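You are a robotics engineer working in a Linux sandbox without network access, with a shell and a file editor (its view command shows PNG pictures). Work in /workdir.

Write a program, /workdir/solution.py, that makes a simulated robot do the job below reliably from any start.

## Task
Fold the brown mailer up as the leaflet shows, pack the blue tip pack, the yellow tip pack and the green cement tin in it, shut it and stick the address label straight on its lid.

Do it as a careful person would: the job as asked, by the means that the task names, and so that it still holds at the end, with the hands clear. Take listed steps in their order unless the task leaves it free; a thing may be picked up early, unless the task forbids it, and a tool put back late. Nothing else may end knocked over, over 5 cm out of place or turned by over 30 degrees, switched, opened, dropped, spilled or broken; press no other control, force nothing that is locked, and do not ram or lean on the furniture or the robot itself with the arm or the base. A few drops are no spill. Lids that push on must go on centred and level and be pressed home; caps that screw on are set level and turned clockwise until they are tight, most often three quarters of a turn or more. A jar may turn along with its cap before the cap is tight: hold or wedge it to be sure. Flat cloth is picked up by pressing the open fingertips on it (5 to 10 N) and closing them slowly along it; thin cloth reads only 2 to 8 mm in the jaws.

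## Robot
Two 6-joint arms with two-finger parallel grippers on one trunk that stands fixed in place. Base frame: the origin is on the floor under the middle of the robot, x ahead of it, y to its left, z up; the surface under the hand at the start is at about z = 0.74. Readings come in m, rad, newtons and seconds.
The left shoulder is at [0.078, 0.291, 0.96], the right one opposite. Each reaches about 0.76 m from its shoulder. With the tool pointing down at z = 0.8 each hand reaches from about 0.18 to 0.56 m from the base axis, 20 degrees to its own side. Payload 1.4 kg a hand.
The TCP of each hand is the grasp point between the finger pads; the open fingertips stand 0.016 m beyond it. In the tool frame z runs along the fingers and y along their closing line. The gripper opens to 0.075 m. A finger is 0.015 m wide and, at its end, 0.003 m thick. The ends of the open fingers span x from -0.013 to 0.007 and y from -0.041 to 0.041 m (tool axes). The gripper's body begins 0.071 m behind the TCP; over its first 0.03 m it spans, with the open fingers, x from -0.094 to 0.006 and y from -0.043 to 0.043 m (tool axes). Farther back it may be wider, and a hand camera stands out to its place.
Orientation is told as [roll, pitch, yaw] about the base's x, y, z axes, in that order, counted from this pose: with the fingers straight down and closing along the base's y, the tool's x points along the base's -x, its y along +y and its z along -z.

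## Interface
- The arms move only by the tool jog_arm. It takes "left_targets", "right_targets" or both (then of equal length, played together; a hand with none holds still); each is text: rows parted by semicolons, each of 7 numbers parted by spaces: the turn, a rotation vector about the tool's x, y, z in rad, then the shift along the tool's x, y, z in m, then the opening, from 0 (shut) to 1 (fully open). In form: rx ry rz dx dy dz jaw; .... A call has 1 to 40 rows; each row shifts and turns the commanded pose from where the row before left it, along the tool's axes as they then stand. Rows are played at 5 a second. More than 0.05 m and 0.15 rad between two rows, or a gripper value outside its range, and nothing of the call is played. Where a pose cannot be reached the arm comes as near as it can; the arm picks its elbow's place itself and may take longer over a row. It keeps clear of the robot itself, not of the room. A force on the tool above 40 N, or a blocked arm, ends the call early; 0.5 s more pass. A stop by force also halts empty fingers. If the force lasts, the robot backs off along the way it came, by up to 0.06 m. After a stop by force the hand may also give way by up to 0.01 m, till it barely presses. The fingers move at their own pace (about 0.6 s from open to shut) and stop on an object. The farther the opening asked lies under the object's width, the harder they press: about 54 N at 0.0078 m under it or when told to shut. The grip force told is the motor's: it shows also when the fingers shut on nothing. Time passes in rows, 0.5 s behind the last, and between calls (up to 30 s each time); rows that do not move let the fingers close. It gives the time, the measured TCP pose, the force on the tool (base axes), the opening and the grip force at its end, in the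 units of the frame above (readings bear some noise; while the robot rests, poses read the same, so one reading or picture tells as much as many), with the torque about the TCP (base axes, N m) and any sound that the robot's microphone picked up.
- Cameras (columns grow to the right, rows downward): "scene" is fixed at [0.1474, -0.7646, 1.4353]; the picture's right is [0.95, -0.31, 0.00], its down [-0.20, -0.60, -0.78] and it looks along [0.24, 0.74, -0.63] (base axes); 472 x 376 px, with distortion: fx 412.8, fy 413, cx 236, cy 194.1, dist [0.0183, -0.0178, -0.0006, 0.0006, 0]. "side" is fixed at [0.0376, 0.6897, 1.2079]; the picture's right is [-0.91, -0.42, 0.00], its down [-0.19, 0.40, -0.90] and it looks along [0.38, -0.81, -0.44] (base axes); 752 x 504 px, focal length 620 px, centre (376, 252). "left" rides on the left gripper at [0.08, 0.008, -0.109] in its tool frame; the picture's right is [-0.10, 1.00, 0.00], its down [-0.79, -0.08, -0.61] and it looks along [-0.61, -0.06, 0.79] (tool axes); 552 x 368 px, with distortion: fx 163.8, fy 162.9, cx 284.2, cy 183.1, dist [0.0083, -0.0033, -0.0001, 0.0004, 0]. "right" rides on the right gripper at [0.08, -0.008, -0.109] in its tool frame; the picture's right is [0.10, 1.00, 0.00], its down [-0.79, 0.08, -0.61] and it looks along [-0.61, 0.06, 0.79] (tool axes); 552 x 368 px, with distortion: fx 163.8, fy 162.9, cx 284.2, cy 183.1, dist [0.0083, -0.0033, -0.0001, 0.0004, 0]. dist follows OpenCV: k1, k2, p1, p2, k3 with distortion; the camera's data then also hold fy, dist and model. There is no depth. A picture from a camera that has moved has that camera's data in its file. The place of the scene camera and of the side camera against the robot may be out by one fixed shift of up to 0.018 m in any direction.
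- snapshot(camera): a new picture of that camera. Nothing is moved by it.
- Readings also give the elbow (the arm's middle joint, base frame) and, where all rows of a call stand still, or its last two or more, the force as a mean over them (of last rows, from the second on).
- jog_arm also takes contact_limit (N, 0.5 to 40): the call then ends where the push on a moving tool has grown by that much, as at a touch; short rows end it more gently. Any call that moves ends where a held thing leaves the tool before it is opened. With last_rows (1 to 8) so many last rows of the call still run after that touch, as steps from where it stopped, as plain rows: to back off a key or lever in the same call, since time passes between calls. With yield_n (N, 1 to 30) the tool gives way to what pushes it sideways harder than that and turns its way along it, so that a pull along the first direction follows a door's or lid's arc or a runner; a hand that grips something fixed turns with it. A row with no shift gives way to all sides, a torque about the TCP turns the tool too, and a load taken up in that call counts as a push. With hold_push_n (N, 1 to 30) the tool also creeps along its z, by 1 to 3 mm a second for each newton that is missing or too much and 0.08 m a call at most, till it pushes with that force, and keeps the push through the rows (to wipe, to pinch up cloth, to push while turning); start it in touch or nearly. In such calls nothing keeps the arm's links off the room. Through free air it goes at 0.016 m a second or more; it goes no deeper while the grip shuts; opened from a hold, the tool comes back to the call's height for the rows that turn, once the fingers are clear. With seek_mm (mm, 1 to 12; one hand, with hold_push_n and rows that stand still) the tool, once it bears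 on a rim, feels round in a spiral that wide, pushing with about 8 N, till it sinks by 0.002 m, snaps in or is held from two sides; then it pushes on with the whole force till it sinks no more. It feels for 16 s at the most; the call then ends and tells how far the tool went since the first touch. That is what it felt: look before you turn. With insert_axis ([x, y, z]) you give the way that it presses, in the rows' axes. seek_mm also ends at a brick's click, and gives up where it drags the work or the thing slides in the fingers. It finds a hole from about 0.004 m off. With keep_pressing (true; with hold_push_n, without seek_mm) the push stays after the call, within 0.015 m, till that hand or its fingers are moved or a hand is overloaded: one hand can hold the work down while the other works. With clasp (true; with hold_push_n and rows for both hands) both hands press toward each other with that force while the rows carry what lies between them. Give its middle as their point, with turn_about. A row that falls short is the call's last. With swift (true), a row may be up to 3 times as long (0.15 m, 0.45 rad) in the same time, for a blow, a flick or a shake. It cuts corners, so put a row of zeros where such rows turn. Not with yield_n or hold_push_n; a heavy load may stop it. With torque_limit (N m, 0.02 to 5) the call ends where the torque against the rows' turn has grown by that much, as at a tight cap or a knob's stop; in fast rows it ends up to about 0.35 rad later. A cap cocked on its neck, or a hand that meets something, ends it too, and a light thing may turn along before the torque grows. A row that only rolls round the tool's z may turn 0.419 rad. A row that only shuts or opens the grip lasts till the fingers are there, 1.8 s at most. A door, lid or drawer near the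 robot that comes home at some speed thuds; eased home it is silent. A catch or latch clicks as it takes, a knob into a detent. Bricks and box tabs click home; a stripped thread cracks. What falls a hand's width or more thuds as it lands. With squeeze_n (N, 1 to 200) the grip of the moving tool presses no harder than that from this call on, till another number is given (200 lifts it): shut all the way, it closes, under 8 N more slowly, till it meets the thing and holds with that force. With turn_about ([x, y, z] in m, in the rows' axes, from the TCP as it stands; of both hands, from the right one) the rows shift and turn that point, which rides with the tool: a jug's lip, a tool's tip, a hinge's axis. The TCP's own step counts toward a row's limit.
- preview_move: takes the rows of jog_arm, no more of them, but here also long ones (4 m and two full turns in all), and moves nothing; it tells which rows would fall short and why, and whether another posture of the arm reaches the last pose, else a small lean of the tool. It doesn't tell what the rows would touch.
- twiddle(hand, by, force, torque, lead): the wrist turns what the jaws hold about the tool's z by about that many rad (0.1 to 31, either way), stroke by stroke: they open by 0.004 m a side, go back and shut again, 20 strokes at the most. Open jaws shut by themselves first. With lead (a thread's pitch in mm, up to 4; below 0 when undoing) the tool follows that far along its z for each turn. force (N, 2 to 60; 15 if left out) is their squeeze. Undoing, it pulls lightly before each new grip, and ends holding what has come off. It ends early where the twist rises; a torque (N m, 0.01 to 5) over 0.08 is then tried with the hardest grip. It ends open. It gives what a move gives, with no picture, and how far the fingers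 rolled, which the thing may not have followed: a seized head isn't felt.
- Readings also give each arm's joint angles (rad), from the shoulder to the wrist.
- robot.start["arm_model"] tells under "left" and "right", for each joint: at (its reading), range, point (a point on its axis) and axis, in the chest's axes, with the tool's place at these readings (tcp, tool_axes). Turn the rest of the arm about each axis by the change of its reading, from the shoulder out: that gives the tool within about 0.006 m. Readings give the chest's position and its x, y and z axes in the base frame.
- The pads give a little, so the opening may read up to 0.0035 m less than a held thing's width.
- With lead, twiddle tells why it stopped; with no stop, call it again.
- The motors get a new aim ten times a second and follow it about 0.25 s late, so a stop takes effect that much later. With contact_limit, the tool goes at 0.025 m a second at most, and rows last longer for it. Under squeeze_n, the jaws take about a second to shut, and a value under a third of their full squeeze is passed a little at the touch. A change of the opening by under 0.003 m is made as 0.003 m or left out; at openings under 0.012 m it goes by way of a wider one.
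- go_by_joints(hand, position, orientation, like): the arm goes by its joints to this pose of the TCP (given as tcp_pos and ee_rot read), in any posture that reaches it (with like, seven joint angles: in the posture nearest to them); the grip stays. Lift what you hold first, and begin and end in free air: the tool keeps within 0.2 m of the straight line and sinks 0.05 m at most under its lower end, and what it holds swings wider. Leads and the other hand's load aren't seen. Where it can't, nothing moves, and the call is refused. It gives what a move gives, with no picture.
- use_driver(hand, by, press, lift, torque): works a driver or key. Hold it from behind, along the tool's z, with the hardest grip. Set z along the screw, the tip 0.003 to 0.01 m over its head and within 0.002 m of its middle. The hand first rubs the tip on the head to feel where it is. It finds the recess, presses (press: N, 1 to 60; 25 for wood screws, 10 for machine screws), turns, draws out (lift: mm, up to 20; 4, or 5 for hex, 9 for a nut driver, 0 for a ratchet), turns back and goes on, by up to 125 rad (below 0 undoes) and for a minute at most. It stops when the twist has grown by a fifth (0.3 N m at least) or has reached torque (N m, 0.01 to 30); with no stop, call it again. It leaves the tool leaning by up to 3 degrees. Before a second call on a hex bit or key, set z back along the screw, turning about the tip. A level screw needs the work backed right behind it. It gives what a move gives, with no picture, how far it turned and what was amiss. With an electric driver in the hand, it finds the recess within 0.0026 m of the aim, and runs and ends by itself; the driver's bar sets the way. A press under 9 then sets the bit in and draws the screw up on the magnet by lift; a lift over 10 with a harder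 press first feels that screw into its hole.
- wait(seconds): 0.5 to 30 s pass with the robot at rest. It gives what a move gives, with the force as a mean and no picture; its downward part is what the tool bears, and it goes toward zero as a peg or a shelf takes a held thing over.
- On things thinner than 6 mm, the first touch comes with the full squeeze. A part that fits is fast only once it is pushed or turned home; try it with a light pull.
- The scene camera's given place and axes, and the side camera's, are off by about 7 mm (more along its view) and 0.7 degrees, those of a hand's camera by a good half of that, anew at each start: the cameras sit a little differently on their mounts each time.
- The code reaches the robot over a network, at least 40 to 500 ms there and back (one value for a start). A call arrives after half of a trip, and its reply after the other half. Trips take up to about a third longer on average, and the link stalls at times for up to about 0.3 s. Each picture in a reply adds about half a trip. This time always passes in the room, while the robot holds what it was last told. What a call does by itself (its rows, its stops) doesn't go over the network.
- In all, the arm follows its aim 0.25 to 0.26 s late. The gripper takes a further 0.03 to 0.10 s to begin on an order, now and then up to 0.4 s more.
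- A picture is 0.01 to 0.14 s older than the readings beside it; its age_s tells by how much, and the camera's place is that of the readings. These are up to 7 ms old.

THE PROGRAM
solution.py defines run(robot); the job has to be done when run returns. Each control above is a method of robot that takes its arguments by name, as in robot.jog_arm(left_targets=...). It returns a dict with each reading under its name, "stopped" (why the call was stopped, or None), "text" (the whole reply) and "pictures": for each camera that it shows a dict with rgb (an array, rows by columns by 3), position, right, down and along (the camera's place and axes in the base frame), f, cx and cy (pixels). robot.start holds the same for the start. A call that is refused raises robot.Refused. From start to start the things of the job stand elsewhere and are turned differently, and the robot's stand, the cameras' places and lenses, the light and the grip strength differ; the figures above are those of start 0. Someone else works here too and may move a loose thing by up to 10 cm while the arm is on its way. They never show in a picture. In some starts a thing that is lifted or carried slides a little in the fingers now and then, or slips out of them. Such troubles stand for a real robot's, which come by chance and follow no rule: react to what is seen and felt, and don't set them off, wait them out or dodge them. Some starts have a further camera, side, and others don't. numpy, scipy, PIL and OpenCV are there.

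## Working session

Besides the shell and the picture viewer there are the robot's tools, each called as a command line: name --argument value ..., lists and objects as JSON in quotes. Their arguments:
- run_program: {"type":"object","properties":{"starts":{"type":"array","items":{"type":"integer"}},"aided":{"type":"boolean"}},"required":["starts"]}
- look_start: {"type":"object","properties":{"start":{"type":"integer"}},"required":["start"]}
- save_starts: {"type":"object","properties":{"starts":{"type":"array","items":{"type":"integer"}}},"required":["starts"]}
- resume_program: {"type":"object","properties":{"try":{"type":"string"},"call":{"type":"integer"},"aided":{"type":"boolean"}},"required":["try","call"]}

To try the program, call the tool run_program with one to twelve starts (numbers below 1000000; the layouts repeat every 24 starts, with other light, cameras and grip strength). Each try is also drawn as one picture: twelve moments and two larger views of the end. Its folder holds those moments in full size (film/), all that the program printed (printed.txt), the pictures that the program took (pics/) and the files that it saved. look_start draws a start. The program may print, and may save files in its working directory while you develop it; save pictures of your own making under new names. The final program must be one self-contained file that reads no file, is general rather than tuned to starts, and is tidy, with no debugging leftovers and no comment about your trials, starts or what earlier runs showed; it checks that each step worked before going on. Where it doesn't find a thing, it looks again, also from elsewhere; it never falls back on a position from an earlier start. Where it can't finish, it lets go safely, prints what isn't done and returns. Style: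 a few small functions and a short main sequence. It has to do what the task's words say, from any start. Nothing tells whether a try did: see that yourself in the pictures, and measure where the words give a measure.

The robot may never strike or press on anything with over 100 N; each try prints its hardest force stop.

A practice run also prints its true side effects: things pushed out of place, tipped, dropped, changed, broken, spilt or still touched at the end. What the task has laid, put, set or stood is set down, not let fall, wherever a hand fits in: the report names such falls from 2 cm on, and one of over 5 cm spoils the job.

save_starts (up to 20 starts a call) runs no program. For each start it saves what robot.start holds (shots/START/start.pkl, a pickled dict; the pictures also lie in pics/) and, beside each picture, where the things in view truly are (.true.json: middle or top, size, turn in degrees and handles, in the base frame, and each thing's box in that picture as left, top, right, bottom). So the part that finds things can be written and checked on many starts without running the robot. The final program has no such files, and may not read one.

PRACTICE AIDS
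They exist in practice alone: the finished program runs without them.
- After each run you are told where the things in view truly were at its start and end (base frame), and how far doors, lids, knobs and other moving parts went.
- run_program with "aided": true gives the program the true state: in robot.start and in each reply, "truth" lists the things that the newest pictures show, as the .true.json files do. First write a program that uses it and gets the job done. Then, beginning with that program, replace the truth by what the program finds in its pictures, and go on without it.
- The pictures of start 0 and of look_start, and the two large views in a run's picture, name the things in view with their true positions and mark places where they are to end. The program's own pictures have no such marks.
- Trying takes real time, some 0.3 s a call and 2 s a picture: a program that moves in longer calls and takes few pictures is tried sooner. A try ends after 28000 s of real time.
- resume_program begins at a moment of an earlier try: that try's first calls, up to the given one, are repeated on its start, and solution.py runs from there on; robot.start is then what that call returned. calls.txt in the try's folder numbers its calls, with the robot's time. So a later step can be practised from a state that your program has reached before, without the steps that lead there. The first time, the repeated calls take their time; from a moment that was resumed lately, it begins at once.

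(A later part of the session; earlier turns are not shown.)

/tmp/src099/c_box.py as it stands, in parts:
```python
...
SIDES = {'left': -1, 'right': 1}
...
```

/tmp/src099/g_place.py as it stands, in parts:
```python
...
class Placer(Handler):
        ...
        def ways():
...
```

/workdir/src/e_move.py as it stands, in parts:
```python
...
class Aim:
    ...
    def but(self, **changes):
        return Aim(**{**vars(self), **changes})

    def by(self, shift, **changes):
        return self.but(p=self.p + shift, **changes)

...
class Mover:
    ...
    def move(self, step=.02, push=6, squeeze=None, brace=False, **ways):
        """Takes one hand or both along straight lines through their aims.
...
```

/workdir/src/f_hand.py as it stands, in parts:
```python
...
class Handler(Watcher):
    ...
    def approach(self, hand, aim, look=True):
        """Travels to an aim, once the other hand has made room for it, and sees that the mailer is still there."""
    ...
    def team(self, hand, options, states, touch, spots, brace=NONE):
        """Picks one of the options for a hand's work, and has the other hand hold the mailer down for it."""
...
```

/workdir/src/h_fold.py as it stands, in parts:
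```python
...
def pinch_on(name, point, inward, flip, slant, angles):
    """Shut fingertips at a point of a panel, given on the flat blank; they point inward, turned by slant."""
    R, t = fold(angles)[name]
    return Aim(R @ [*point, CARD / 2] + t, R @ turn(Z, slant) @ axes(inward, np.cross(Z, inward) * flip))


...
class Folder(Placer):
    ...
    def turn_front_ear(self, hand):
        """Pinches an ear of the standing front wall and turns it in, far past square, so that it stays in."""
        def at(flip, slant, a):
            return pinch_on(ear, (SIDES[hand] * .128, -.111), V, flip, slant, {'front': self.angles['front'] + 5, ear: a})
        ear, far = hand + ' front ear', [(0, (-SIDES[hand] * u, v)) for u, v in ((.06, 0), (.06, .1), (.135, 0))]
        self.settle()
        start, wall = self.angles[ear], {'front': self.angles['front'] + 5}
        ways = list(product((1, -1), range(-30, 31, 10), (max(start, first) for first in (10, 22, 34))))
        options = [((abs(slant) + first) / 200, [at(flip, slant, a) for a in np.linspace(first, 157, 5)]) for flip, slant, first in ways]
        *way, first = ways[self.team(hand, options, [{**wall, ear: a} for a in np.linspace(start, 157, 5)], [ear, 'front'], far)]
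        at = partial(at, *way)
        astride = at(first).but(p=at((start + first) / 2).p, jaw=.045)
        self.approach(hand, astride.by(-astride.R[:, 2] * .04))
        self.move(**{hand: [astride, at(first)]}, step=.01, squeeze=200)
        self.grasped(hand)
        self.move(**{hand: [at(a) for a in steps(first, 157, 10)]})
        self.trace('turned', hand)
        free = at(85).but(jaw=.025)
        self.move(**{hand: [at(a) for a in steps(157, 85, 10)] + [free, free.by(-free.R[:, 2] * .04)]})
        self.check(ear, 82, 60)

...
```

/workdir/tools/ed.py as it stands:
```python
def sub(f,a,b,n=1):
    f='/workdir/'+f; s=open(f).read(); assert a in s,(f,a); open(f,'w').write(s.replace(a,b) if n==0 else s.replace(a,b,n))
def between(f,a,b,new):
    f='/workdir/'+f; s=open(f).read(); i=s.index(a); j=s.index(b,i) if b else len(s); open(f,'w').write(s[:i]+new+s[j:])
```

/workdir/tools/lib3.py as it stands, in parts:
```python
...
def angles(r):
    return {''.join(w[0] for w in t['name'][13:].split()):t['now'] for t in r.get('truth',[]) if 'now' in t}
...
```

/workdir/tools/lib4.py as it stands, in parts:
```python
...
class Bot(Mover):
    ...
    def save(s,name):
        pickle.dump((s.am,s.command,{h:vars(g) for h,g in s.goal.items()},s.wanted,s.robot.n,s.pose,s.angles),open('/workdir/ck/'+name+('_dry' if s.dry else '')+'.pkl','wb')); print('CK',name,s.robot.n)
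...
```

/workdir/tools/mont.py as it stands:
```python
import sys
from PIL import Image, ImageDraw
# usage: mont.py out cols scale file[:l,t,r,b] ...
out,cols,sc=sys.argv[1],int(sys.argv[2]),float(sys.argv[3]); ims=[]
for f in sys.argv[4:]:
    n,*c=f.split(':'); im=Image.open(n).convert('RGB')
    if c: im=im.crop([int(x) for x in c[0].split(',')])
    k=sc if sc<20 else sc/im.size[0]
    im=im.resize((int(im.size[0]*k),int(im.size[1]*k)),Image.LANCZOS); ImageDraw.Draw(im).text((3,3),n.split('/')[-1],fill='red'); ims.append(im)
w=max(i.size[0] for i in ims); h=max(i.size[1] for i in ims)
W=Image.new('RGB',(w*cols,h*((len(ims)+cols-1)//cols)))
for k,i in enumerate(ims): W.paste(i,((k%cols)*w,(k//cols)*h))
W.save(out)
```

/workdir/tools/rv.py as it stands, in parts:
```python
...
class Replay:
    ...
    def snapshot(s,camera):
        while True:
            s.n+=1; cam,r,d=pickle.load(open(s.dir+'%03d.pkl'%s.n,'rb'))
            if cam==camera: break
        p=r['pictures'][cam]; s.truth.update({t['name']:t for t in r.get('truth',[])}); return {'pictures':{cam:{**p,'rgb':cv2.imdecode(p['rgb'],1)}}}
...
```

```bash
cd /workdir && cat > solution.py <<'E'
from PIL import Image
def run(robot):
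    print(robot.start['text'][:1100])
    for c in 'scene','side','left','right':
        Image.fromarray(robot.snapshot(camera=c)['pictures'][c]['rgb']).save('at_%s.png'%c)
    for k in range(3):
        r=robot.wait(seconds=.5); print(r['left_tcp_pos'],r['left_wrist_force'],r['right_tcp_pos'],r['right_wrist_force'],r['stopped'])
E
sed -n 135,150p src/b_arm.py
```

```text
def bearable(effort):
    """The share of these joint torques that can be asked for before an arm counts as blocked."""
    return 1 / np.maximum(abs(effort / GAIN / LAG).max(-1), 1)


def gap_between(a, b):
    """Least distance between two sets of spheres."""
    d = dot(a[0], a[0])[..., :, None] + dot(b[0], b[0])[..., None, :] - 2 * a[0] @ np.swapaxes(b[0], -1, -2)
    return (np.sqrt(np.maximum(d, 0)) - a[1][:, None] - b[1]).min((-1, -2))
```

resume_program --try "168_start207" --call 263

```text
start 207: the program ran to its end; ended at 445 s after 7 calls; force stops 0; side effects: parcel is still touched; parcel right inner is still touched; picture: runs/171_start207/film.png
truly, at the start (base frame, m): brown mailer middle [0.41, -0.036, 0.741], turned -73.0 degrees; blue tip pack middle [0.408, 0.296, 0.749], turned 3.0 degrees; brown mailer inside top [0.414, -0.034, 0.743], turned -73.0 degrees; yellow tip pack middle [0.469, 0.225, 0.749], turned -2.0 degrees; green cement tin middle [0.579, 0.285, 0.748], turned -112.0 degrees; address label middle [0.278, -0.305, 0.815], turned -68.0 degrees; brown mailer left inner wall middle [0.348, 0.169, 0.741], turned to 0.0 degrees (shut 90.0, open 0.0); brown mailer front wall middle [0.321, -0.062, 0.741], turned to 0.0 degrees (shut 90.0, open 0.0); brown mailer left wall top middle [0.359, 0.132, 0.741], turned to 0.0 degrees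 (shut 90.0, open 0.0); brown mailer left outer wall middle [0.371, 0.094, 0.741], turned to -0.0 degrees (shut 90.0, open 0.0); brown mailer left front ear middle [0.287, 0.053, 0.741], turned to -0.0 degrees (shut 90.0, open 0.0); brown mailer left back ear middle [0.463, 0.106, 0.741], turned to 0.0 degrees (shut 90.0, open 0.0); brown mailer right front ear middle [0.357, -0.177, 0.741], turned to -0.0 degrees (shut 90.0, open 0.0); brown mailer left lid wing middle [0.553, 0.127, 0.741], turned to 0.0 degrees (shut 90.0, open 0.0); brown mailer right outer wall middle [0.449, -0.165, 0.741], turned to -0.0 degrees (shut 90.0, open 0.0); label feeder middle [0.302, -0.296, 0.777], turned -68.0 degrees
truly, at the end (base frame, m): brown mailer middle [0.406, 0.053, 0.741], turned -88.0 degrees; blue tip pack middle [0.529, 0.314, 0.749], turned 0.0 degrees; brown mailer inside top [0.41, 0.053, 0.743], turned -88.0 degrees; yellow tip pack middle [0.532, 0.264, 0.749], turned 0.0 degrees; green cement tin middle [0.605, 0.288, 0.749], turned -119.0 degrees; address label middle [0.278, -0.305, 0.815], turned -68.0 degrees; brown mailer right inner wall middle [0.412, -0.133, 0.778], turned to 66.6 degrees (shut 90.0, open 0.0); brown mailer right wall top middle [0.412, -0.122, 0.742], turned to 10.7 degrees (shut 90.0, open 0.0); brown mailer front wall middle [0.339, 0.051, 0.776], turned to 72.6 degrees (shut 90.0, open 0.0); brown mailer right outer wall middle [0.41, -0.082, 0.741], turned to -0.0 degrees (shut 90.0, open 0.0); brown mailer right front ear middle [0.366, -0.047, 0.782], turned to 80.8 degrees (shut 90.0, open 0.0); brown mailer back wall middle [0.499, 0.056, 0.741], turned to 0.0 degrees (shut 90.0, open 0.0); brown mailer left front ear middle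 [0.359, 0.15, 0.782], turned to 81.1 degrees (shut 90.0, open 0.0); brown mailer right back ear middle [0.501, -0.038, 0.767], turned to 91.0 degrees (shut 90.0, open 0.0); brown mailer left back ear middle [0.494, 0.151, 0.767], turned to 90.3 degrees (shut 90.0, open 0.0); brown mailer left outer wall middle [0.401, 0.188, 0.741], turned to -0.0 degrees (shut 90.0, open 0.0)
truly, parts that move: brown mailer left inner wall turns from 90 (shut) to 0 (open) degrees: 0 at the start, 0 to 0 on the way, -0 at the end; brown mailer front wall turns from 90 (shut) to 0 (open) degrees: 0 at the start, 0 to 138.6 on the way, 72.6 at the end; brown mailer left wall top turns from 90 (shut) to 0 (open) degrees: 0 at the start, 0 to 0.2 on the way, 0.2 at the end; brown mailer left outer wall turns from 90 (shut) to 0 (open) degrees: -0 at the start, -0 to 0.4 on the way, -0 at the end; brown mailer left front ear turns from 90 (shut) to 0 (open) degrees: -0 at the start, -6.5 to 156.3 on the way, 81.1 at the end; brown mailer left back ear turns from 90 (shut) to 0 (open) degrees: 0 at the start, 0 to 172 on the way, 90.3 at the end; brown mailer right front ear turns from 90 (shut) to 0 (open) degrees: -0 at the start, -7.5 to 156.2 on the way, 80.8 at the end; brown mailer left lid wing turns from 90 (shut) to 0 (open) degrees: 0 at the start, 0 to 0.5 on the way, 0.5 at the end
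t: 441.0
left_tcp_pos: [0.4015, 0.0455, 0.7632]
left_ee_rot: [0.019, -0.555, -1.648]
left_wrist_force: [-0.7, 4.6, 24.2]
left_ft_torque: [0.14, 0.23, -0.1]
left_width: 0.0301
left_finger_force: 0.2
left_joint angles: [0.539, 0.686, 0.0, 1.843, 0.325, 1.091, -1.031]
left_elbow: [0.221, 0.204, 1.164]
right_tcp_pos: [0.4136, -0.119, 0.8125]
right_ee_rot: [-0.127, 0.025, 0.019]
right_wrist_force: [-4.8, -4.6, 2.0]
right_ft_torque: [-0.19, -0.06, 0.04]
right_width: 0.0452
right_finger_force: 1.2
right_joint angles: [0.469, 0.848, 0.0, 1.306, 1.068, 1.676, 0.452]
right_elbow: [0.2539, -0.202, 1.1351]
left joints allow a turn about the tool's z of: [0.873, -3.316]
right joints allow a turn about the tool's z of: [1.571, -2.618]
chest position: [-0.0003, -0.0, 0.96]
chest axes: [[1.0, 0.0, 0.0004], [0.0, 1.0, 0.0], [-0.0004, 0.0, 1.0]]
[0.4016, 0.0455, 0.7634] [1.0, 4.2, 23.7] [0.4136, -0.1186, 0.8125] [-3.5, -4.3, 3.3] None
[0.4016, 0.0455, 0.7634] [-0.6, 3.9, 22.8] [0.4136, -0.1185, 0.8126] [-2.4, -3.6, 3.1] None
[0.4016, 0.0455, 0.7634] [0.2, 3.5, 22.8] [0.4139, -0.1182, 0.8128] [-0.5, -3.5, 3.3] None
```

```bash
cd /workdir && cat > solution.py <<'E'
import numpy as np
from scipy.spatial.transform import Rotation
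def rows(r,h,ds,jaw):
    R=Rotation.from_euler('xyz',r[h+'_ee_rot']).as_matrix()@np.diag([-1.,1,-1])
    return ';'.join('0 0 0 %f %f %f %f'%(*(np.array(d)@R),jaw) for d in ds)
def run(robot):
    r=robot.start
    L=[(0,.004,0)]*2+[(0,0,0)]*2; Rr=[(0,-.008,0)]*2+[(0,-.011,.007)]*2
    r=robot.jog_arm(left_targets=rows(r,'left',L,.4),right_targets=rows(r,'right',Rr,.6)); print(r['left_tcp_pos'],r['left_wrist_force'],r['stopped'])
    n=0
    for k in range(24):
        a=np.array([np.cos(k*1.1),np.sin(k*1.1),0])*.003
        r=robot.jog_arm(left_targets=rows(r,'left',([a]*2+[-a]*4+[a]*2)*3,.4))
        if r['stopped'] or k%6==0: print(k,r['left_tcp_pos'],r['left_wrist_force'],r['stopped'])
        if r['stopped']: break
E
```

```text
(no output)
```

resume_program --try "168_start207" --call 263

```text
start 207: the program ran to its end; ended at 571 s after 25 calls; force stops 0; side effects: parcel is still touched; parcel right inner is still touched; picture: runs/172_start207/film.png
truly, at the start (base frame, m): brown mailer middle [0.41, -0.036, 0.741], turned -73.0 degrees; blue tip pack middle [0.408, 0.296, 0.749], turned 3.0 degrees; brown mailer inside top [0.414, -0.034, 0.743], turned -73.0 degrees; yellow tip pack middle [0.469, 0.225, 0.749], turned -2.0 degrees; green cement tin middle [0.579, 0.285, 0.748], turned -112.0 degrees; address label middle [0.278, -0.305, 0.815], turned -68.0 degrees; brown mailer left inner wall middle [0.348, 0.169, 0.741], turned to 0.0 degrees (shut 90.0, open 0.0); brown mailer front wall middle [0.321, -0.062, 0.741], turned to 0.0 degrees (shut 90.0, open 0.0); brown mailer left wall top middle [0.359, 0.132, 0.741], turned to 0.0 degrees (shut 90.0, open 0.0); brown mailer left outer wall middle [0.371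, 0.094, 0.741], turned to -0.0 degrees (shut 90.0, open 0.0); brown mailer left front ear middle [0.287, 0.053, 0.741], turned to -0.0 degrees (shut 90.0, open 0.0); brown mailer left back ear middle [0.463, 0.106, 0.741], turned to 0.0 degrees (shut 90.0, open 0.0); brown mailer right front ear middle [0.357, -0.177, 0.741], turned to -0.0 degrees (shut 90.0, open 0.0); brown mailer left lid wing middle [0.553, 0.127, 0.741], turned to 0.0 degrees (shut 90.0, open 0.0); brown mailer right outer wall middle [0.449, -0.165, 0.741], turned to -0.0 degrees (shut 90.0, open 0.0); label feeder middle [0.302, -0.296, 0.777], turned -68.0 degrees
truly, at the end (base frame, m): brown mailer middle [0.406, 0.053, 0.741], turned -88.0 degrees; blue tip pack middle [0.529, 0.314, 0.749], turned 0.0 degrees; brown mailer inside top [0.41, 0.053, 0.743], turned -88.0 degrees; yellow tip pack middle [0.532, 0.264, 0.749], turned 0.0 degrees; green cement tin middle [0.605, 0.288, 0.749], turned -119.0 degrees; address label middle [0.278, -0.305, 0.815], turned -68.0 degrees; brown mailer right inner wall middle [0.413, -0.146, 0.778], turned to 43.5 degrees (shut 90.0, open 0.0); brown mailer right wall top middle [0.412, -0.122, 0.749], turned to 5.4 degrees (shut 90.0, open 0.0); brown mailer front wall middle [0.339, 0.051, 0.776], turned to 72.6 degrees (shut 90.0, open 0.0); brown mailer back wall middle [0.499, 0.056, 0.741], turned to -0.0 degrees (shut 90.0, open 0.0); brown mailer right outer wall middle [0.41, -0.082, 0.745], turned to 5.1 degrees (shut 90.0, open 0.0); brown mailer left front ear middle [0.359, 0.15, 0.782], turned to 81.1 degrees (shut 90.0, open 0.0); brown mailer right front ear middle [0.366, -0.047, 0.782], turned to 80.8 degrees (shut 90.0, open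 0.0); brown mailer left back ear middle [0.494, 0.151, 0.767], turned to 90.3 degrees (shut 90.0, open 0.0); brown mailer right back ear middle [0.501, -0.038, 0.767], turned to 90.9 degrees (shut 90.0, open 0.0); brown mailer left outer wall middle [0.401, 0.188, 0.741], turned to -0.0 degrees (shut 90.0, open 0.0)
truly, parts that move: brown mailer left inner wall turns from 90 (shut) to 0 (open) degrees: 0 at the start, 0 to 0 on the way, 0 at the end; brown mailer front wall turns from 90 (shut) to 0 (open) degrees: 0 at the start, 0 to 72.6 on the way, 72.6 at the end; brown mailer left wall top turns from 90 (shut) to 0 (open) degrees: 0 at the start, 0 to 0 on the way, 0 at the end; brown mailer left outer wall turns from 90 (shut) to 0 (open) degrees: -0 at the start, -0 to -0 on the way, -0 at the end; brown mailer left front ear turns from 90 (shut) to 0 (open) degrees: -0 at the start, -0 to 81.1 on the way, 81.1 at the end; brown mailer left back ear turns from 90 (shut) to 0 (open) degrees: 0 at the start, 0 to 90.3 on the way, 90.3 at the end; brown mailer right front ear turns from 90 (shut) to 0 (open) degrees: -0 at the start, -0 to 80.8 on the way, 80.8 at the end; brown mailer left lid wing turns from 90 (shut) to 0 (open) degrees: 0 at the start, 0 to 0 on the way, 0 at the end
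[0.4007, 0.0471, 0.7625] [2.4, 1.0, 22.9] None
0 [0.4011, 0.0473, 0.7631] [-3.5, 3.1, 23.0] None
6 [0.4013, 0.0471, 0.7631] [-2.5, 1.6, 22.1] None
12 [0.4012, 0.0468, 0.7632] [-0.5, 1.3, 20.8] None
18 [0.4009, 0.0469, 0.763] [1.3, -0.3, 22.4] None
```

```bash
cd /workdir && cp bak/168/final_solution.py solution.py; awk '{printf "%s:%d:%s ", $1,$2,substr($4,1,1)} END{print ""}' runs/168_start204/calls.txt | fold -w 240 | tail -6; ls runs/168_start204/pics | grep png | tr '\n' ' ' | fold -w 240 | tail -6; grep -n "== 4" -A45 runs/162_start180/log.txt | cut -c1-160
```

```text
8:s 88:188:s 89:189:s 90:193:j 91:198:j 92:199:s 93:202:j 94:207:j 95:208:s 96:210:j 97:212:j 98:213:j 99:214:j 100:216:j 101:217:j 102:219:j 103:223:j 104:224:s 105:224:s 106:225:s 107:230:j 108:236:j 109:237:s 110:240:j 111:246:j 112:247:
s 113:249:j 114:251:j 115:252:j 116:253:j 117:255:j 118:256:j 119:258:j 120:259:j 121:260:j 122:263:j 123:265:j 124:265:s 125:266:s 126:267:s 127:270:j 128:277:j 129:277:s 130:280:j 131:284:j 132:285:s 133:287:j 134:290:j 135:292:j 136:296:
j 137:300:j 138:300:s 139:301:s 140:301:s 141:302:s 142:304:s 143:304:s 144:305:s 145:306:s 146:307:s 147:308:s 148:308:s 149:309:s 150:310:s 151:311:s 152:312:s 153:312:s 154:313:s 155:317:j 156:317:s 157:320:j 158:324:j 159:324:s 160:328:
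j 161:330:j 162:333:j 163:337:j 164:340:j 165:340:s 166:341:s 167:342:s 168:342:s 169:344:s 170:344:s 171:345:s 172:346:s 173:347:s 174:348:s 175:348:s 176:349:s 177:350:s 178:351:s 179:352:s 180:352:s 181:353:s 182:357:j 183:358:s 184:361:
j 185:364:j 186:365:s 187:368:j 188:370:j 189:373:j 190:377:j 191:380:j 192:381:s 193:381:s 194:382:s 195:382:s 196:384:s 197:385:s 198:385:s 199:386:s 200:387:s 201:388:s 202:388:s 203:389:s 204:390:s 205:391:s 206:392:s 207:392:s 208:393:
s 209:397:j 210:397:s 211:400:j 212:404:j 213:404:s 214:408:j 215:410:j 216:413:j 217:416:j 218:420:j 
037_right.png 040_right.png 043_right.png 045_right.png 048_right.png 050_right.png 053_right.png 054_scene.png 055_side.png 056_left.png 057_scene.png 058_side.png 059_left.png 060_scene.png 061_side.png 062_left.png 063_scene.png 064_side
.png 067_left.png 071_right.png 078_left.png 079_right.png 080_scene.png 084_left.png 088_right.png 094_left.png 096_right.png 097_scene.png 099_right.png 106_left.png 107_right.png 109_scene.png 112_left.png 116_right.png 126_left.png 127_
right.png 128_scene.png 131_left.png 135_right.png 149_left.png 150_right.png 151_scene.png 154_left.png 158_right.png 165_left.png 166_right.png 167_scene.png 168_side.png 169_left.png 170_right.png 171_scene.png 172_side.png 173_left.png 
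174_scene.png 175_side.png 176_left.png 177_scene.png 178_side.png 179_left.png 180_scene.png 181_side.png 183_left.png 186_right.png 193_left.png 194_right.png 195_scene.png 196_side.png 197_left.png 198_right.png 199_scene.png 200_side.pn
g 201_left.png 202_scene.png 203_side.png 204_left.png 205_scene.png 206_side.png 207_left.png 208_scene.png 209_side.png 211_left.png 214_right.png 221_left.png 222_right.png 223_scene.png 224_side.png 225_left.png 226_right.png 227_scene.
png 228_side.png 229_left.png 230_scene.png 231_side.png 232_left.png 233_scene.png 234_side.png 235_left.png 236_scene.png 237_side.png 239_left.png 242_right.png 18:== 4 stand_front call 61 t 101.0
19-  pair 0 53 0.89 [26 59 57 110] 1.02 [25 151 145 75] [44]
20-  look 64 l q0.91 n140 [400 -74] -80.7 err[-1 -1] 0.5 
21-  look 67 r q0.99 n151 [401 -73] -80.6 err[0 1] 0.6 
22-  floor 68 r [153 -85 -1] d[1 -2 -1] F[0 0 -2] w44.7 | [418 -78 741] -81 tilt0 
23-  seated 70 r [147 -82 -3] d[-1 1 -1] F[-6 0 -9] w45.0 | [418 -78 741] -81 tilt0 
24-  pried 72 r [125 -83 43] d[-2 0 1] F[-5 0 -5] w45.0 | [418 -78 741] -81 tilt0 rfe55
25-  look 77 lrs q0.94 n423 [401 -74] -80.7 err[0 -1] 0.4 rfe24(25)
26-  pair 18 214 0.42 [31 43 42 23] 1.03 [24 148 17 74] [130]
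27-  look 79 r q0.91 n160 [402 -74] -80.9 err[1 -1] 0.3 
28-  pinch 81 r [114 -89 31] d[0 -1 -1] F[1 -1 1] w2.1 | [418 -78 741] -81 tilt0 rfe58
29-  swung 83 r [113 -129 43] d[-1 1 -3] F[1 0 4] w2.1 | [418 -78 742] -81 tilt0 FR42 rfe58
30-  look 89 lrs q0.93 n446 [401 -74] -80.8 err[0 0] 0.4 FR18(18) rfe30(32)
31-  pair 7 38 0.34 [24 33 37 189] 0.43 [19 126 28 147] [39]
32-  look 92 l q0.98 n189 [403 -73] -80.6 err[2 0] 0.6 
33-  look 95 r q0.99 n118 [403 -73] -80.6 err[2 0] 0.6 
34-  follow 85 r [102 -66 56] d[-4 -3 -3] F[1 3 0] w30.6 | [420 -78 741] -79 tilt0 FR78 rfe29
35-  pinch 103 r [114 -58 59] d[-4 3 0] F[0 2 0] w2.1 | [420 -77 741] -79 tilt0 FR84
36-  look 108 lrs q0.98 n471 [404 -74] -79.5 err[1 -2] -0.3 FR45(46) rfe0(-0)
37-  pair 3 80 0.34 [49 74 30 82] 0.53 [25 127 17 165] [51]
38-  look 111 l q0.99 n140 [403 -74] -79.6 err[0 -1] -0.4 
39-  look 114 r q1.00 n109 [403 -75] -79.3 err[0 -3] -0.1 
40-  follow 148 r [69 -12 39] d[-1 -6 4] F[-1 3 -3] w30.6 | [420 -77 741] -79 tilt0 FR138 lfe-6 rfe-7
41-  over 124 r [69 -12 39] d[-1 -6 4] F[-1 3 -3] w30.6 | [420 -77 741] -79 tilt0 FR138 lfe-6 rfe-8
42-  look 130 lrs q0.98 n378 [404 -74] -79.4 err[1 -1] -0.2 FR72(75)
43-== 5 turn_front_ear right call 130 t 222.9
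44-  pair 9 60 0.64 [81 82 39 120] 1.05 [27 81 45 99] [49]
45-  look 133 l q0.93 n132 [405 -73] -79.3 err[2 0] -0.2 FR71(75)
46-  look 136 r q1.00 n126 [402 -73] -79.2 err[-1 0] -0.0 FR71(75)
47-  pinch 137 r [126 -63 56] d[-1 1 0] F[0 -1 1] w2.1 
48-  turned 138 r [64 -55 58] d[0 2 0] F[0 0 -1] w2.1 
49-  look 142 lrs q0.99 n539 [404 -73] -79.4 err[1 -1] -0.2 rfe95(82)
50-== 6 turn_front_ear left call 142 t 250.2
51-  pair 29 113 0.22 [80 69 35 115] 0.24 [22 210 31 25] [63]
52-  look 145 r q0.96 n190 [403 -71] -79.5 err[0 1] -0.3 FR74(75) rfe95(82)
53-  look 148 l q1.00 n154 [403 -74] -79.5 err[0 -1] -0.3 rfe95(82)
54-  pinch 149 l [-125 -52 56] d[-3 -2 -3] F[0 1 0] w0.0 
55-  FAILED 149 the left hand missed its grip
56-  travel r 0.1 q [70 -3] [70 -3] [168 250]
57-  look 156 lrs q0.81 n702 [403 -74] -79.3 err[0 -1] -0.2 FR74(65) rfe95(82)
58-  look 159 lrs q0.81 n698 [403 -74] -79.3 err[0 -1] -0.2 FR74(65) rfe95(82)
59-  found btp 0.58 [390 238] 106 err [1 0] -0.7
60-  found ytp 0.52 [575 241] 103 err [3 -1] -0.4
61-  found gct 0.42 [481 238] 0 err [0 0] -44.9
62-  pair 29 113 0.23 [80 74 35 114] 0.24 [23 210 30 26] [63]
63-  look 167 r q0.97 n191 [402 -72] -79.2 err[-1 0] -0.1 FR68(65) rfe95(82)
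```

```bash
cd /workdir && cat > solution.py <<'E'
from PIL import Image
def run(robot):
    print(robot.start['text'][:900])
    for c in 'scene','side','left','right':
        Image.fromarray(robot.snapshot(camera=c)['pictures'][c]['rgb']).save('at_%s.png'%c)
E
cat src/e_watch.py
```

```text
# ---------------------------------------------------------------- keeping track

SLOTS = {'left': slice(0, 18), 'right': slice(18, 36), 'scene': slice(36, 42), 'side': slice(42, 48)}
POSE, BENDS = slice(48, 51), slice(51, 67)
ARM_DOUBT = np.r_[rad([.35, .35, .4, 2.5, 1.3, 1.2]), .01, .003, .003, rad([.1, .3, .1]), [.004] * 3, rad([.3] * 3)]
ARM_BIAS = np.eye(18)[10] * rad(-.85)
CAMERA_DOUBT = np.r_[[.015] * 3, rad([.8] * 3)]


def placed(x, y, yaw):
    return turn(Z, yaw), np.array([x, y, TABLE])


def separation(a, b):
    return norm((a - b) * [1, 1, rad(.17)], axis=-1)


class Watcher(Mover):
    """Keeps one estimate, with its covariance, of the errors of arms and cameras and of the mailer's place and creases."""

    def __init__(self, robot):
        super().__init__(robot)
        self.state, self.casts, self.things, self.locked, self.depth = np.zeros(BENDS.stop), {}, {}, {}, .69
        self.arms = {hand: Arm(robot.start['arm_model'][hand], np.array(robot.start['chest position']), self.state[SLOTS[hand]])
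                     for hand in HANDS}
        self.fixed = [name for name in ('scene', 'side') if name in robot.start['pictures']]
        self.forget()
        self.resume(*HANDS)

    def forget(self):
        """Sets the estimate back to a flat blank somewhere in front of the robot."""
        self.angles = dict.fromkeys(CREASES, 0.)
        self.state[:] = np.r_[ARM_BIAS, ARM_BIAS, np.zeros(12), .4, 0, -90, np.zeros(len(CREASES))]
        self.cov = np.diag(np.r_[ARM_DOUBT, ARM_DOUBT, CAMERA_DOUBT, CAMERA_DOUBT, .02, .02, 4, np.ones(len(CREASES))] ** 2)

    @property
    def pose(self):
        return placed(*self.state[POSE])

    def blocks(self):
        """What the hands must keep off: the things found, and all that stands behind the work and beyond the feeder."""
        if LABEL not in self.things:
            return {'unknown': Block(np.array([.6, 0, TABLE]), 0, (.9, 2, .17))}
        label = self.things[LABEL]
        return {**self.things, 'feeder': feeder_under(label), 'leaflet': Block(np.array([self.depth + .2, -.4, TABLE]), 0, (.4, 1.3, .7)),
                'tools': Block(np.array([.6, label.centre[1] - .55, TABLE]), 0, (.9, .8, .18))}

    def view(self, name):
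        """A new picture of a camera."""
        picture, rider = self.robot.snapshot(camera=name)['pictures'][name], ()
        if name in HANDS:
            force, spot = self.pose[0] @ self.felt(name).force, self.goal[name].spot
            rider = self.arms[name], self.joints(name), self.arms[name].effort(self.joints(name), force, spot) * self.goal[name].force.any()
        view = View(name, picture, self.casts.setdefault(name, colour_cast(picture['rgb'])), self.state[SLOTS[name]], *rider)
        view.mask(*map(np.concatenate, zip(*(self.arms[h].balls(self.joints(h), self.width(h)) for h in HANDS))))
        return view

    def rows(self, view, solid):
        """The rim points of a view, and how they move across the rim with the state and with the camera's jitter."""
        panels, points, out = view.rim(solid)
        pixels, normals, pulls = view.across(points, out)
        by_state, by_jitter = np.zeros((len(points), len(self.state))), -np.c_[pulls, np.cross(points - view.position, pulls)]
        by_state[:, SLOTS[view.name]] = by_jitter @ view.errors
        by_state[:, POSE] = np.c_[pulls[:, :2], rad(np.cross(points - self.pose[1], pulls)[:, 2])]
        by_state[:, BENDS] = solid.leverage(panels, points, pulls)
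        return pixels, normals, norm(pulls, axis=1), by_state, by_jitter

    def refine(self, views, reaches=(2, 1, .5, .2, 0)):
        """Draws the estimate to the card's edges in the pictures. Gives the share of the edges that it has met."""
        self.state[BENDS] = [self.angles[name] for name in CREASES]
        prior, n = self.state.copy(), len(self.state)
        information = block_diag(np.linalg.inv(self.cov), *(np.diag(view.wobble ** -2) for view in views))
        for view in views:
            view.errors = view.sensitivity()
        for reach in reaches:
            solid, parts = Solid(self.pose, self.angles), []
            for k, view in enumerate(views):
                pixels, normals, zoom, by_state, by_jitter = self.rows(view, solid)
                if len(pixels):
                    noise = np.hypot(.35, .0005 * zoom)
                    window = np.clip(reach * np.sqrt(dot(by_state @ self.cov, by_state)), 1.5 + 2 * noise, 30)
                    parts.append((np.c_[by_state, np.kron(np.eye(len(views))[k], by_jitter)], view.card_edges(pixels, normals, window),
                                  np.minimum(zoom / 1000, 1) / 3 / np.maximum(noise, window / 8) ** 2, np.maximum(noise, window / 4), noise))
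            if not parts:
                return 0
            J, gaps, weights, scales, noise = map(np.concatenate, zip(*parts))
            met = np.isfinite(gaps)
            step, known, left = robust_fit(J[met], gaps[met], weights[met], scales[met], information,
                                           np.r_[prior - self.state, -np.ravel([view.jitter for view in views])])
            self.state += step[:n]
            self.angles.update(zip(CREASES, self.state[BENDS]))
            for view, change in zip(views, step[n:].reshape(-1, 6)):
                view.jitter += change
                view.locate()
        self.cov = np.linalg.inv(known)[:n, :n]
        self.trace('count', len(gaps))
        return (abs(left) < 2.5 * noise[met]).sum() / max(len(gaps), 30)

    def unsettle(self, shift, spin, **bends):
        """Forgets the creases' old doubts, and allows for a slide of the mailer."""
        self.cov[BENDS], self.cov[:, BENDS] = 0, 0
        self.angles.update(self.locked)
        bends.update(dict.fromkeys(self.locked, .3))
        self.cov[BENDS, BENDS] = np.diag([bends.get(name, np.clip(abs(self.angles[name]) / 4, .7, 2.5)) ** 2 for name in CREASES])
        self.cov[POSE, POSE] += np.diag([shift, shift, spin]) ** 2

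    def overlap(self, views, place=None, **angles):
        solid = Solid(self.pose if place is None else placed(*place), {**self.angles, **angles})
        return sum(view.overlap(solid) for view in views)

    def sight_fingers(self, views):
        """Places a hand's camera against its own open fingers, as these pictures show them."""
        view = views[0]
        tcp, T = view.arm.true(view.q)[:2]
        H = np.zeros((3, len(self.state)))
        H[:, SLOTS[view.name]][:, 12:] = -np.c_[np.eye(3), np.cross(np.eye(3), (tcp - view.position) @ T).T]
        gain = self.cov @ H.T @ np.linalg.inv(H @ self.cov @ H.T + np.eye(3) * .0006 ** 2)
        self.state += gain @ np.median([view.finger_shift() for view in views], 0)
        self.cov -= gain @ H @ self.cov
        for view in views:
            view.locate()

    def scan(self, views, spans):
        """Sets each of some creases to the angle within its span that suits the pictures best."""
        for name, span in spans.items():
            marks, expected = steps(*span, 5), self.angles[name]
            scores = [self.overlap(views, **{name: a}) - 2 * np.sqrt(abs(a - expected)) for a in (expected, *marks)]
            self.angles[name] = (expected, *marks)[np.argmax(scores)]

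    def search(self, views, spins=(-20, 0, 20)):
        """Finds the mailer anew, around the place where it was thought to be."""
        seeds = self.state[POSE] + list(product((-.07, 0, .07), (-.07, 0, .07), spins))
        seeds = sorted(seeds, key=partial(self.overlap, views))[-len(spins):]
        place = max((climb(partial(self.overlap, views), seed, [.03, .03, 10], 4) for seed in seeds), key=lambda found: found[1])[0]
        self.state[POSE] = place
        self.unsettle(.006, 2)

    def look(self, *names, spans=None):
        """Brings the estimate up to date with new pictures; if they do not fit, with all fixed cameras and then by a search.
        Gives how far the mailer was from its expected place."""
        prior, found = deepcopy((self.state, self.cov, self.angles)), []
        for effort in range(3):
            self.state[:], self.cov, self.angles = deepcopy(prior)
            if effort < 2:
                views = [self.view(name) for name in dict.fromkeys([*names, *self.fixed * effort])]
            else:
                self.search(views)
            self.scan(views, spans or {})
            self.unsettle(.004, 1.5, **dict.fromkeys(spans or {}, 5))
            found.append((self.refine(views), deepcopy((self.state, self.cov, self.angles))))
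            if found[-1][0] > .65:
                break
        met, estimate = max(found, key=lambda fit: fit[0])
        self.state[:], self.cov, self.angles = estimate if met > .4 else prior
        if met < .7:
            self.state[:POSE.start], self.cov = prior[0][:POSE.start], prior[1]
        self.trace('look', views, met)
        if met <= .4:
            raise Failed('the mailer is not to be made out')
        return separation(self.state[POSE], prior[0][POSE])

    def spot(self, name, views, within=1.):
        """A thing's rough place, from the pictures laid out on a level plane through it; None if it does not show.
        The smaller within is, the more closely it has to be at its last known place."""
        thing, cell = Block(Z * (TABLE + (FEEDER[2] if name == LABEL else SIZES[name][2] * .7)), 0, (*SIZES[name][:2], 1)), .003
        xs, ys = np.arange(.1 if name == LABEL else self.edge - .01, .9, cell), np.arange(*(-.65, -.05) if name == LABEL else (-.25, .6), cell)
        ground = xs[:, None, None] * U + ys[:, None] * V + thing.centre
        layers = np.array([sample(view.strength(name), view.project(ground)) for view in views])
        seen = np.isfinite(layers).sum(0)
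        plan = np.nansum(layers, 0) / np.maximum(seen, 1)
        plan = np.where(seen > 0, plan, np.median(plan[seen > 0]) if seen.any() else 0).astype(np.float32)
        patch = np.arange(-35, 36)[:, None, None] * cell * U + np.arange(-35, 36)[:, None] * cell * V + thing.centre
        found, odds = [], 0
        if name in self.things:
            away = norm((ground - self.things[name].centre)[..., :2], axis=-1)
            odds = .08 * np.exp(-(away / .015) ** 2) - .25 * (away / within) ** 2
        for yaw in range(-140, -39, 5) if name == LABEL else [0] if name == TIN else range(0, 180, 10):
            gap = thing._replace(yaw=yaw).gaps(patch)
            rim, rest = abs(gap + .002) < .005, ((gap > .012) & (gap < .022)) | ((gap < -.014) & (name != TIN))
            if name == LABEL:
                rim, rest = gap < 0, (gap > .003) & (feeder_under(thing._replace(yaw=yaw)).gaps(patch - Z * .03) < 0)
            scores = cv2.filter2D(plan, -1, (rim / rim.sum() - rest / rest.sum()).astype(np.float32)) + odds
            i, j = np.unravel_index(scores.argmax(), scores.shape)
            found.append((scores[i, j], xs[i], ys[j], yaw))
        score, *place = max(found)
        self.trace('spot', name, score)
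        return place if score > (.35 if name == LABEL else .15) else None

    def find(self, name, views, near=None):
        """Finds a thing in the pictures; a view from near by has the last word on its place."""
        place = self.spot(name, views, .15) or name != LABEL and self.spot(name, views)
        if not place:
            raise Failed(f'the {name} is not to be seen')
        thing = Block(Z * (TABLE + (FEEDER[2] if name == LABEL else SIZES[name][2] / 2)), 0, SIZES[name])
        for width, chosen in (.005, views), (.0025, views), (.0015, [near] if near else views):
            place = matched(name, chosen, lambda p: [thing.moved(*p).corners()], place, [1, 1, 1000 * (name != TIN)], width)[0]
        self.things[name] = thing.moved(*place)
        self.trace('found', name)
```

resume_program --try "168_start204" --call 133

```text
start 204: the program ran to its end; ended at 291 s after 4 calls; force stops 0; side effects: parcel left side is still touched; picture: runs/173_start204/film.png
truly, at the start (base frame, m): brown mailer middle [0.434, -0.084, 0.741], turned -81.0 degrees; blue tip pack middle [0.406, 0.234, 0.749], turned 107.0 degrees; brown mailer inside top [0.438, -0.083, 0.743], turned -81.0 degrees; yellow tip pack middle [0.589, 0.239, 0.749], turned 104.0 degrees; green cement tin middle [0.497, 0.234, 0.748], turned -135.0 degrees; address label middle [0.57, -0.384, 0.815], turned -115.0 degrees; brown mailer front wall middle [0.342, -0.098, 0.741], turned to -0.0 degrees (shut 90.0, open 0.0); brown mailer right front ear middle [0.362, -0.217, 0.741], turned to -0.0 degrees (shut 90.0, open 0.0); brown mailer right outer wall middle [0.455, -0.217, 0.741], turned to -0.0 degrees (shut 90.0, open 0.0); brown mailer left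 front ear middle [0.324, 0.021, 0.741], turned to -0.0 degrees (shut 90.0, open 0.0); brown mailer right wall top middle [0.461, -0.256, 0.741], turned to 0.0 degrees (shut 90.0, open 0.0); brown mailer right inner wall middle [0.467, -0.295, 0.741], turned to 0.0 degrees (shut 90.0, open 0.0); brown mailer left outer wall middle [0.412, 0.05, 0.741], turned to -0.0 degrees (shut 90.0, open 0.0); brown mailer back wall middle [0.526, -0.069, 0.741], turned to -0.0 degrees (shut 90.0, open 0.0); brown mailer right back ear middle [0.543, -0.188, 0.741], turned to 0.0 degrees (shut 90.0, open 0.0); brown mailer left wall top middle [0.406, 0.089, 0.741], turned to 0.0 degrees (shut 90.0, open 0.0)
truly, at the end (base frame, m): brown mailer middle [0.419, -0.076, 0.741], turned -79.0 degrees; blue tip pack middle [0.406, 0.234, 0.749], turned 107.0 degrees; brown mailer inside top [0.423, -0.076, 0.743], turned -79.0 degrees; yellow tip pack middle [0.589, 0.239, 0.749], turned 104.0 degrees; green cement tin middle [0.497, 0.234, 0.748], turned -135.0 degrees; address label middle [0.57, -0.384, 0.815], turned -115.0 degrees; brown mailer left outer wall middle [0.393, 0.056, 0.741], turned to -0.0 degrees (shut 90.0, open 0.0); brown mailer right front ear middle [0.377, -0.208, 0.775], turned to -1.8 degrees (shut 90.0, open 0.0); brown mailer left wall top middle [0.385, 0.095, 0.741], turned to 0.2 degrees (shut 90.0, open 0.0); brown mailer left front ear middle [0.33, 0.028, 0.775], turned to -1.0 degrees (shut 90.0, open 0.0); brown mailer left inner wall middle [0.377, 0.133, 0.742], turned to -0.0 degrees (shut 90.0, open 0.0); brown mailer right outer wall middle [0.446, -0.209, 0.742], turned to 0.0 degrees (shut 90.0, open 0.0); brown mailer left back ear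 middle [0.486, 0.059, 0.742], turned to 0.0 degrees (shut 90.0, open 0.0); brown mailer right wall top middle [0.454, -0.248, 0.742], turned to 0.1 degrees (shut 90.0, open 0.0); brown mailer right inner wall middle [0.462, -0.286, 0.742], turned to -0.0 degrees (shut 90.0, open 0.0); brown mailer front wall middle [0.353, -0.09, 0.776], turned to 72.6 degrees (shut 90.0, open 0.0)
truly, parts that move: brown mailer front wall turns from 90 (shut) to 0 (open) degrees: -0 at the start, -0 to 137.9 on the way, 72.6 at the end; brown mailer right front ear turns from 90 (shut) to 0 (open) degrees: -0 at the start, -6.4 to 58.2 on the way, -1.8 at the end; brown mailer right outer wall turns from 90 (shut) to 0 (open) degrees: -0 at the start, -0 to -0 on the way, 0 at the end; brown mailer left front ear turns from 90 (shut) to 0 (open) degrees: -0 at the start, -5.4 to -0 on the way, -1 at the end; brown mailer right wall top turns from 90 (shut) to 0 (open) degrees: 0 at the start, 0 to 0.1 on the way, 0.1 at the end; brown mailer right inner wall turns from 90 (shut) to 0 (open) degrees: 0 at the start, 0 to 0 on the way, -0 at the end; brown mailer left outer wall turns from 90 (shut) to 0 (open) degrees: -0 at the start, -0 to -0 on the way, -0 at the end; brown mailer back wall turns from 90 (shut) to 0 (open) degrees: -0 at the start, -0 to -0 on the way, 0 at the end
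t: 287.9
left_tcp_pos: [0.389, 0.0518, 0.755]
left_ee_rot: [-0.011, 0.197, 0.447]
left_wrist_force: [-2.5, 1.5, 26.6]
left_ft_torque: [0.0, -0.03, -0.02]
left_width: 0.0304
left_finger_force: 0.4
left_joint angles: [0.496, 0.979, 0.0, 1.347, 0.923, 1.405, 0.934]
left_elbow: [0.27, 0.1859, 1.1068]
right_tcp_pos: [0.3924, -0.2045, 0.8177]
right_ee_rot: [0.121, -0.08, -1.213]
right_wrist_force: [-1.7, -1.4, -0.7]
right_ft_torque: [-0.09, 0.09, 0.05]
right_width: 0.0
right_finger_force: 39.2
right_joint angles: [0.183, 0.368, 0.0, 2.066, 0.574, 1.628, 1.388]
right_elbow: [0.173, -0.279, 1.206]
right joints allow a turn about the tool's z of: [0.524, -3.665]
chest position: [-0.0004, 0.0001, 0.9599]
chest axes: [[1.0, 0.0, 0.0004], [0.0, 1.0, 0.0], [-0.0004, 0.0, 1.0]]
```

```bash
cd /workdir && cp bak/168/final_solution.py solution.py; d=runs/173_start204; python3 tools/mont.py v/m.png 3 1.0 $d/at_scene.png $d/at_side.png $d/at_left.png $d/at_right.png runs/168_start204/pics/135_right.png runs/168_start204/pics/131_left.png
```

```text
(no output)
```

View /workdir/v/m.png

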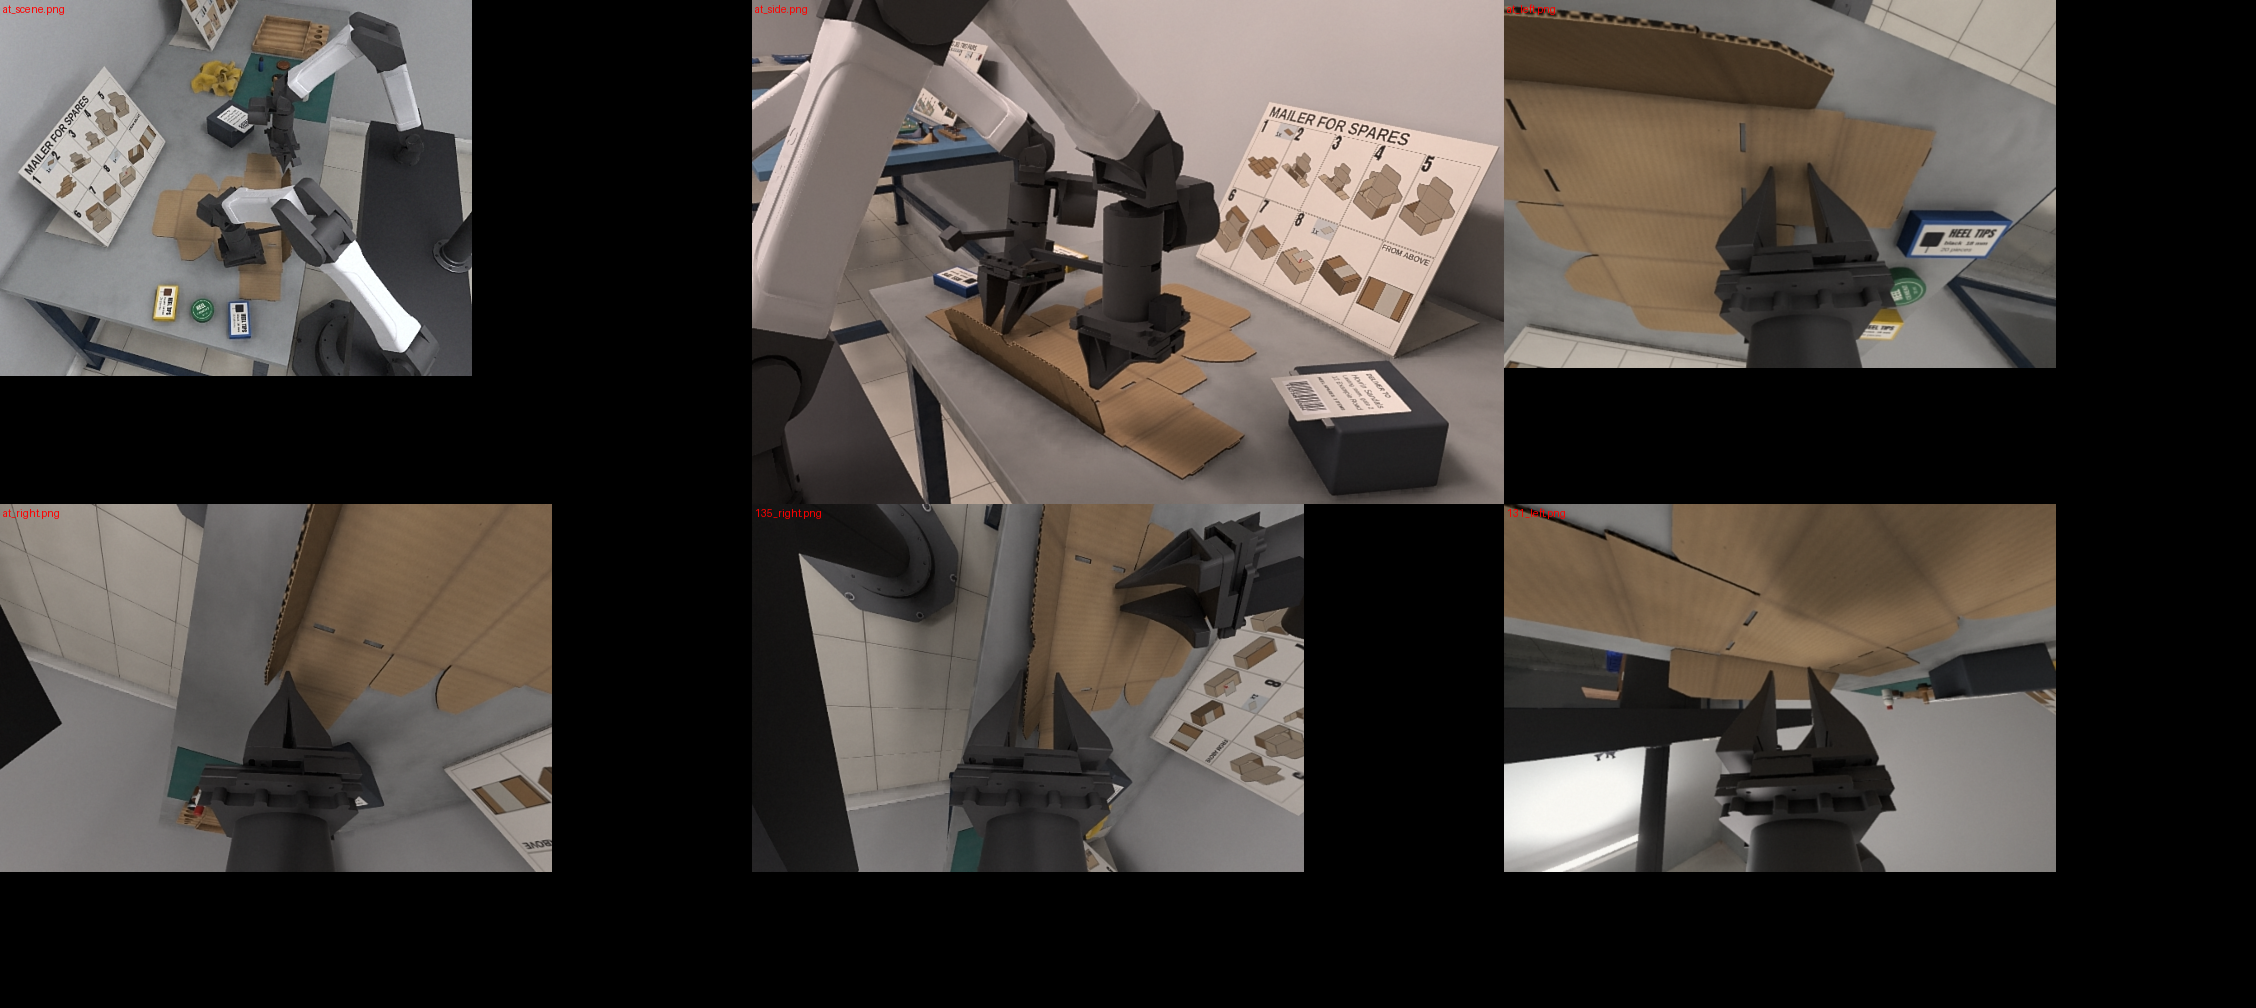

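```bash
cd /workdir && cat > /tmp/e.py <<'E'
from ed import sub
f='src/h_fold.py'
sub(f,'''        def at(flip, slant, a):
            return pinch_on(ear, (SIDES[hand] * .128, -.111), V, flip, slant, {'front': self.angles['front'] + 5, ear: a})
''','''        def at(flip, slant, a, lean=5):
            return pinch_on(ear, (SIDES[hand] * .128, -.111), V, flip, slant, {'front': self.angles['front'] + lean, ear: a})

        def astride(flip, slant, first):
            return at(flip, slant, first).but(p=at(flip, slant, self.angles[ear], 0).p, jaw=.052)
''')
sub(f,'''        options = [((abs(slant) + first) / 200, [at(flip, slant, a) for a in np.linspace(first, 157, 5)]) for flip, slant, first in ways]
        *way, first = ways[self.team(hand, options, [{**wall, ear: a} for a in np.linspace(start, 157, 5)], [ear, 'front'], far)]
        at = partial(at, *way)
        astride = at(first).but(p=at((start + first) / 2).p, jaw=.045)
        self.approach(hand, astride.by(-astride.R[:, 2] * .04))
        self.move(**{hand: [astride, at(first)]}, step=.01, squeeze=200)
''','''        options = [((abs(slant) + first) / 200, [astride(flip, slant, first), *(at(flip, slant, a) for a in np.linspace(first, 157, 5))])
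                   for flip, slant, first in ways]
        *way, first = ways[self.team(hand, options, [{}, *({**wall, ear: a} for a in np.linspace(start, 157, 5))], [ear, 'front'], far)]
        at, astride = partial(at, *way), partial(astride, *way, first)
        self.approach(hand, astride().by(-at(first).R[:, 2] * .04))
        self.move(**{hand: [astride(), at(first)]}, step=.01, squeeze=200)
''')
E
PYTHONPATH=tools python3 /tmp/e.py; cat > solution.py <<'E'
import numpy as np
from scipy.spatial.transform import Rotation
def rows(r,h,ds,jaw):
    R=Rotation.from_euler('xyz',r[h+'_ee_rot']).as_matrix()@np.diag([-1.,1,-1])
    return ';'.join('0 0 0 %f %f %f %f'%(*(np.array(d)@R),jaw) for d in ds)
def run(robot):
    r=robot.start
    L=np.array([(0,.005,0)]*2+[(0,0,0)]*2); Rr=np.array([(0,-.018,0)]*2+[(0,-.012,.007)]*2)
    for k in range(16):
        r=robot.jog_arm(left_targets=rows(r,'left',L,.4),right_targets=rows(r,'right',Rr,.6))
        if r['stopped'] or k%5==0: print(k,r['left_tcp_pos'],r['left_wrist_force'],r['right_tcp_pos'],r['stopped'])
        if r['stopped']: break
        r=robot.jog_arm(left_targets=rows(r,'left',[(0,0,0)]*4+[-L[0]]*2,.4),right_targets=rows(r,'right',[(0,0,-.04),(0,.02,0),(0,.02,.013),(0,.02,.013),(0,0,0),(0,0,0)],.6))
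        if r['stopped']: print('back',k,r['stopped']); break
E
```

```text
(no output)
```

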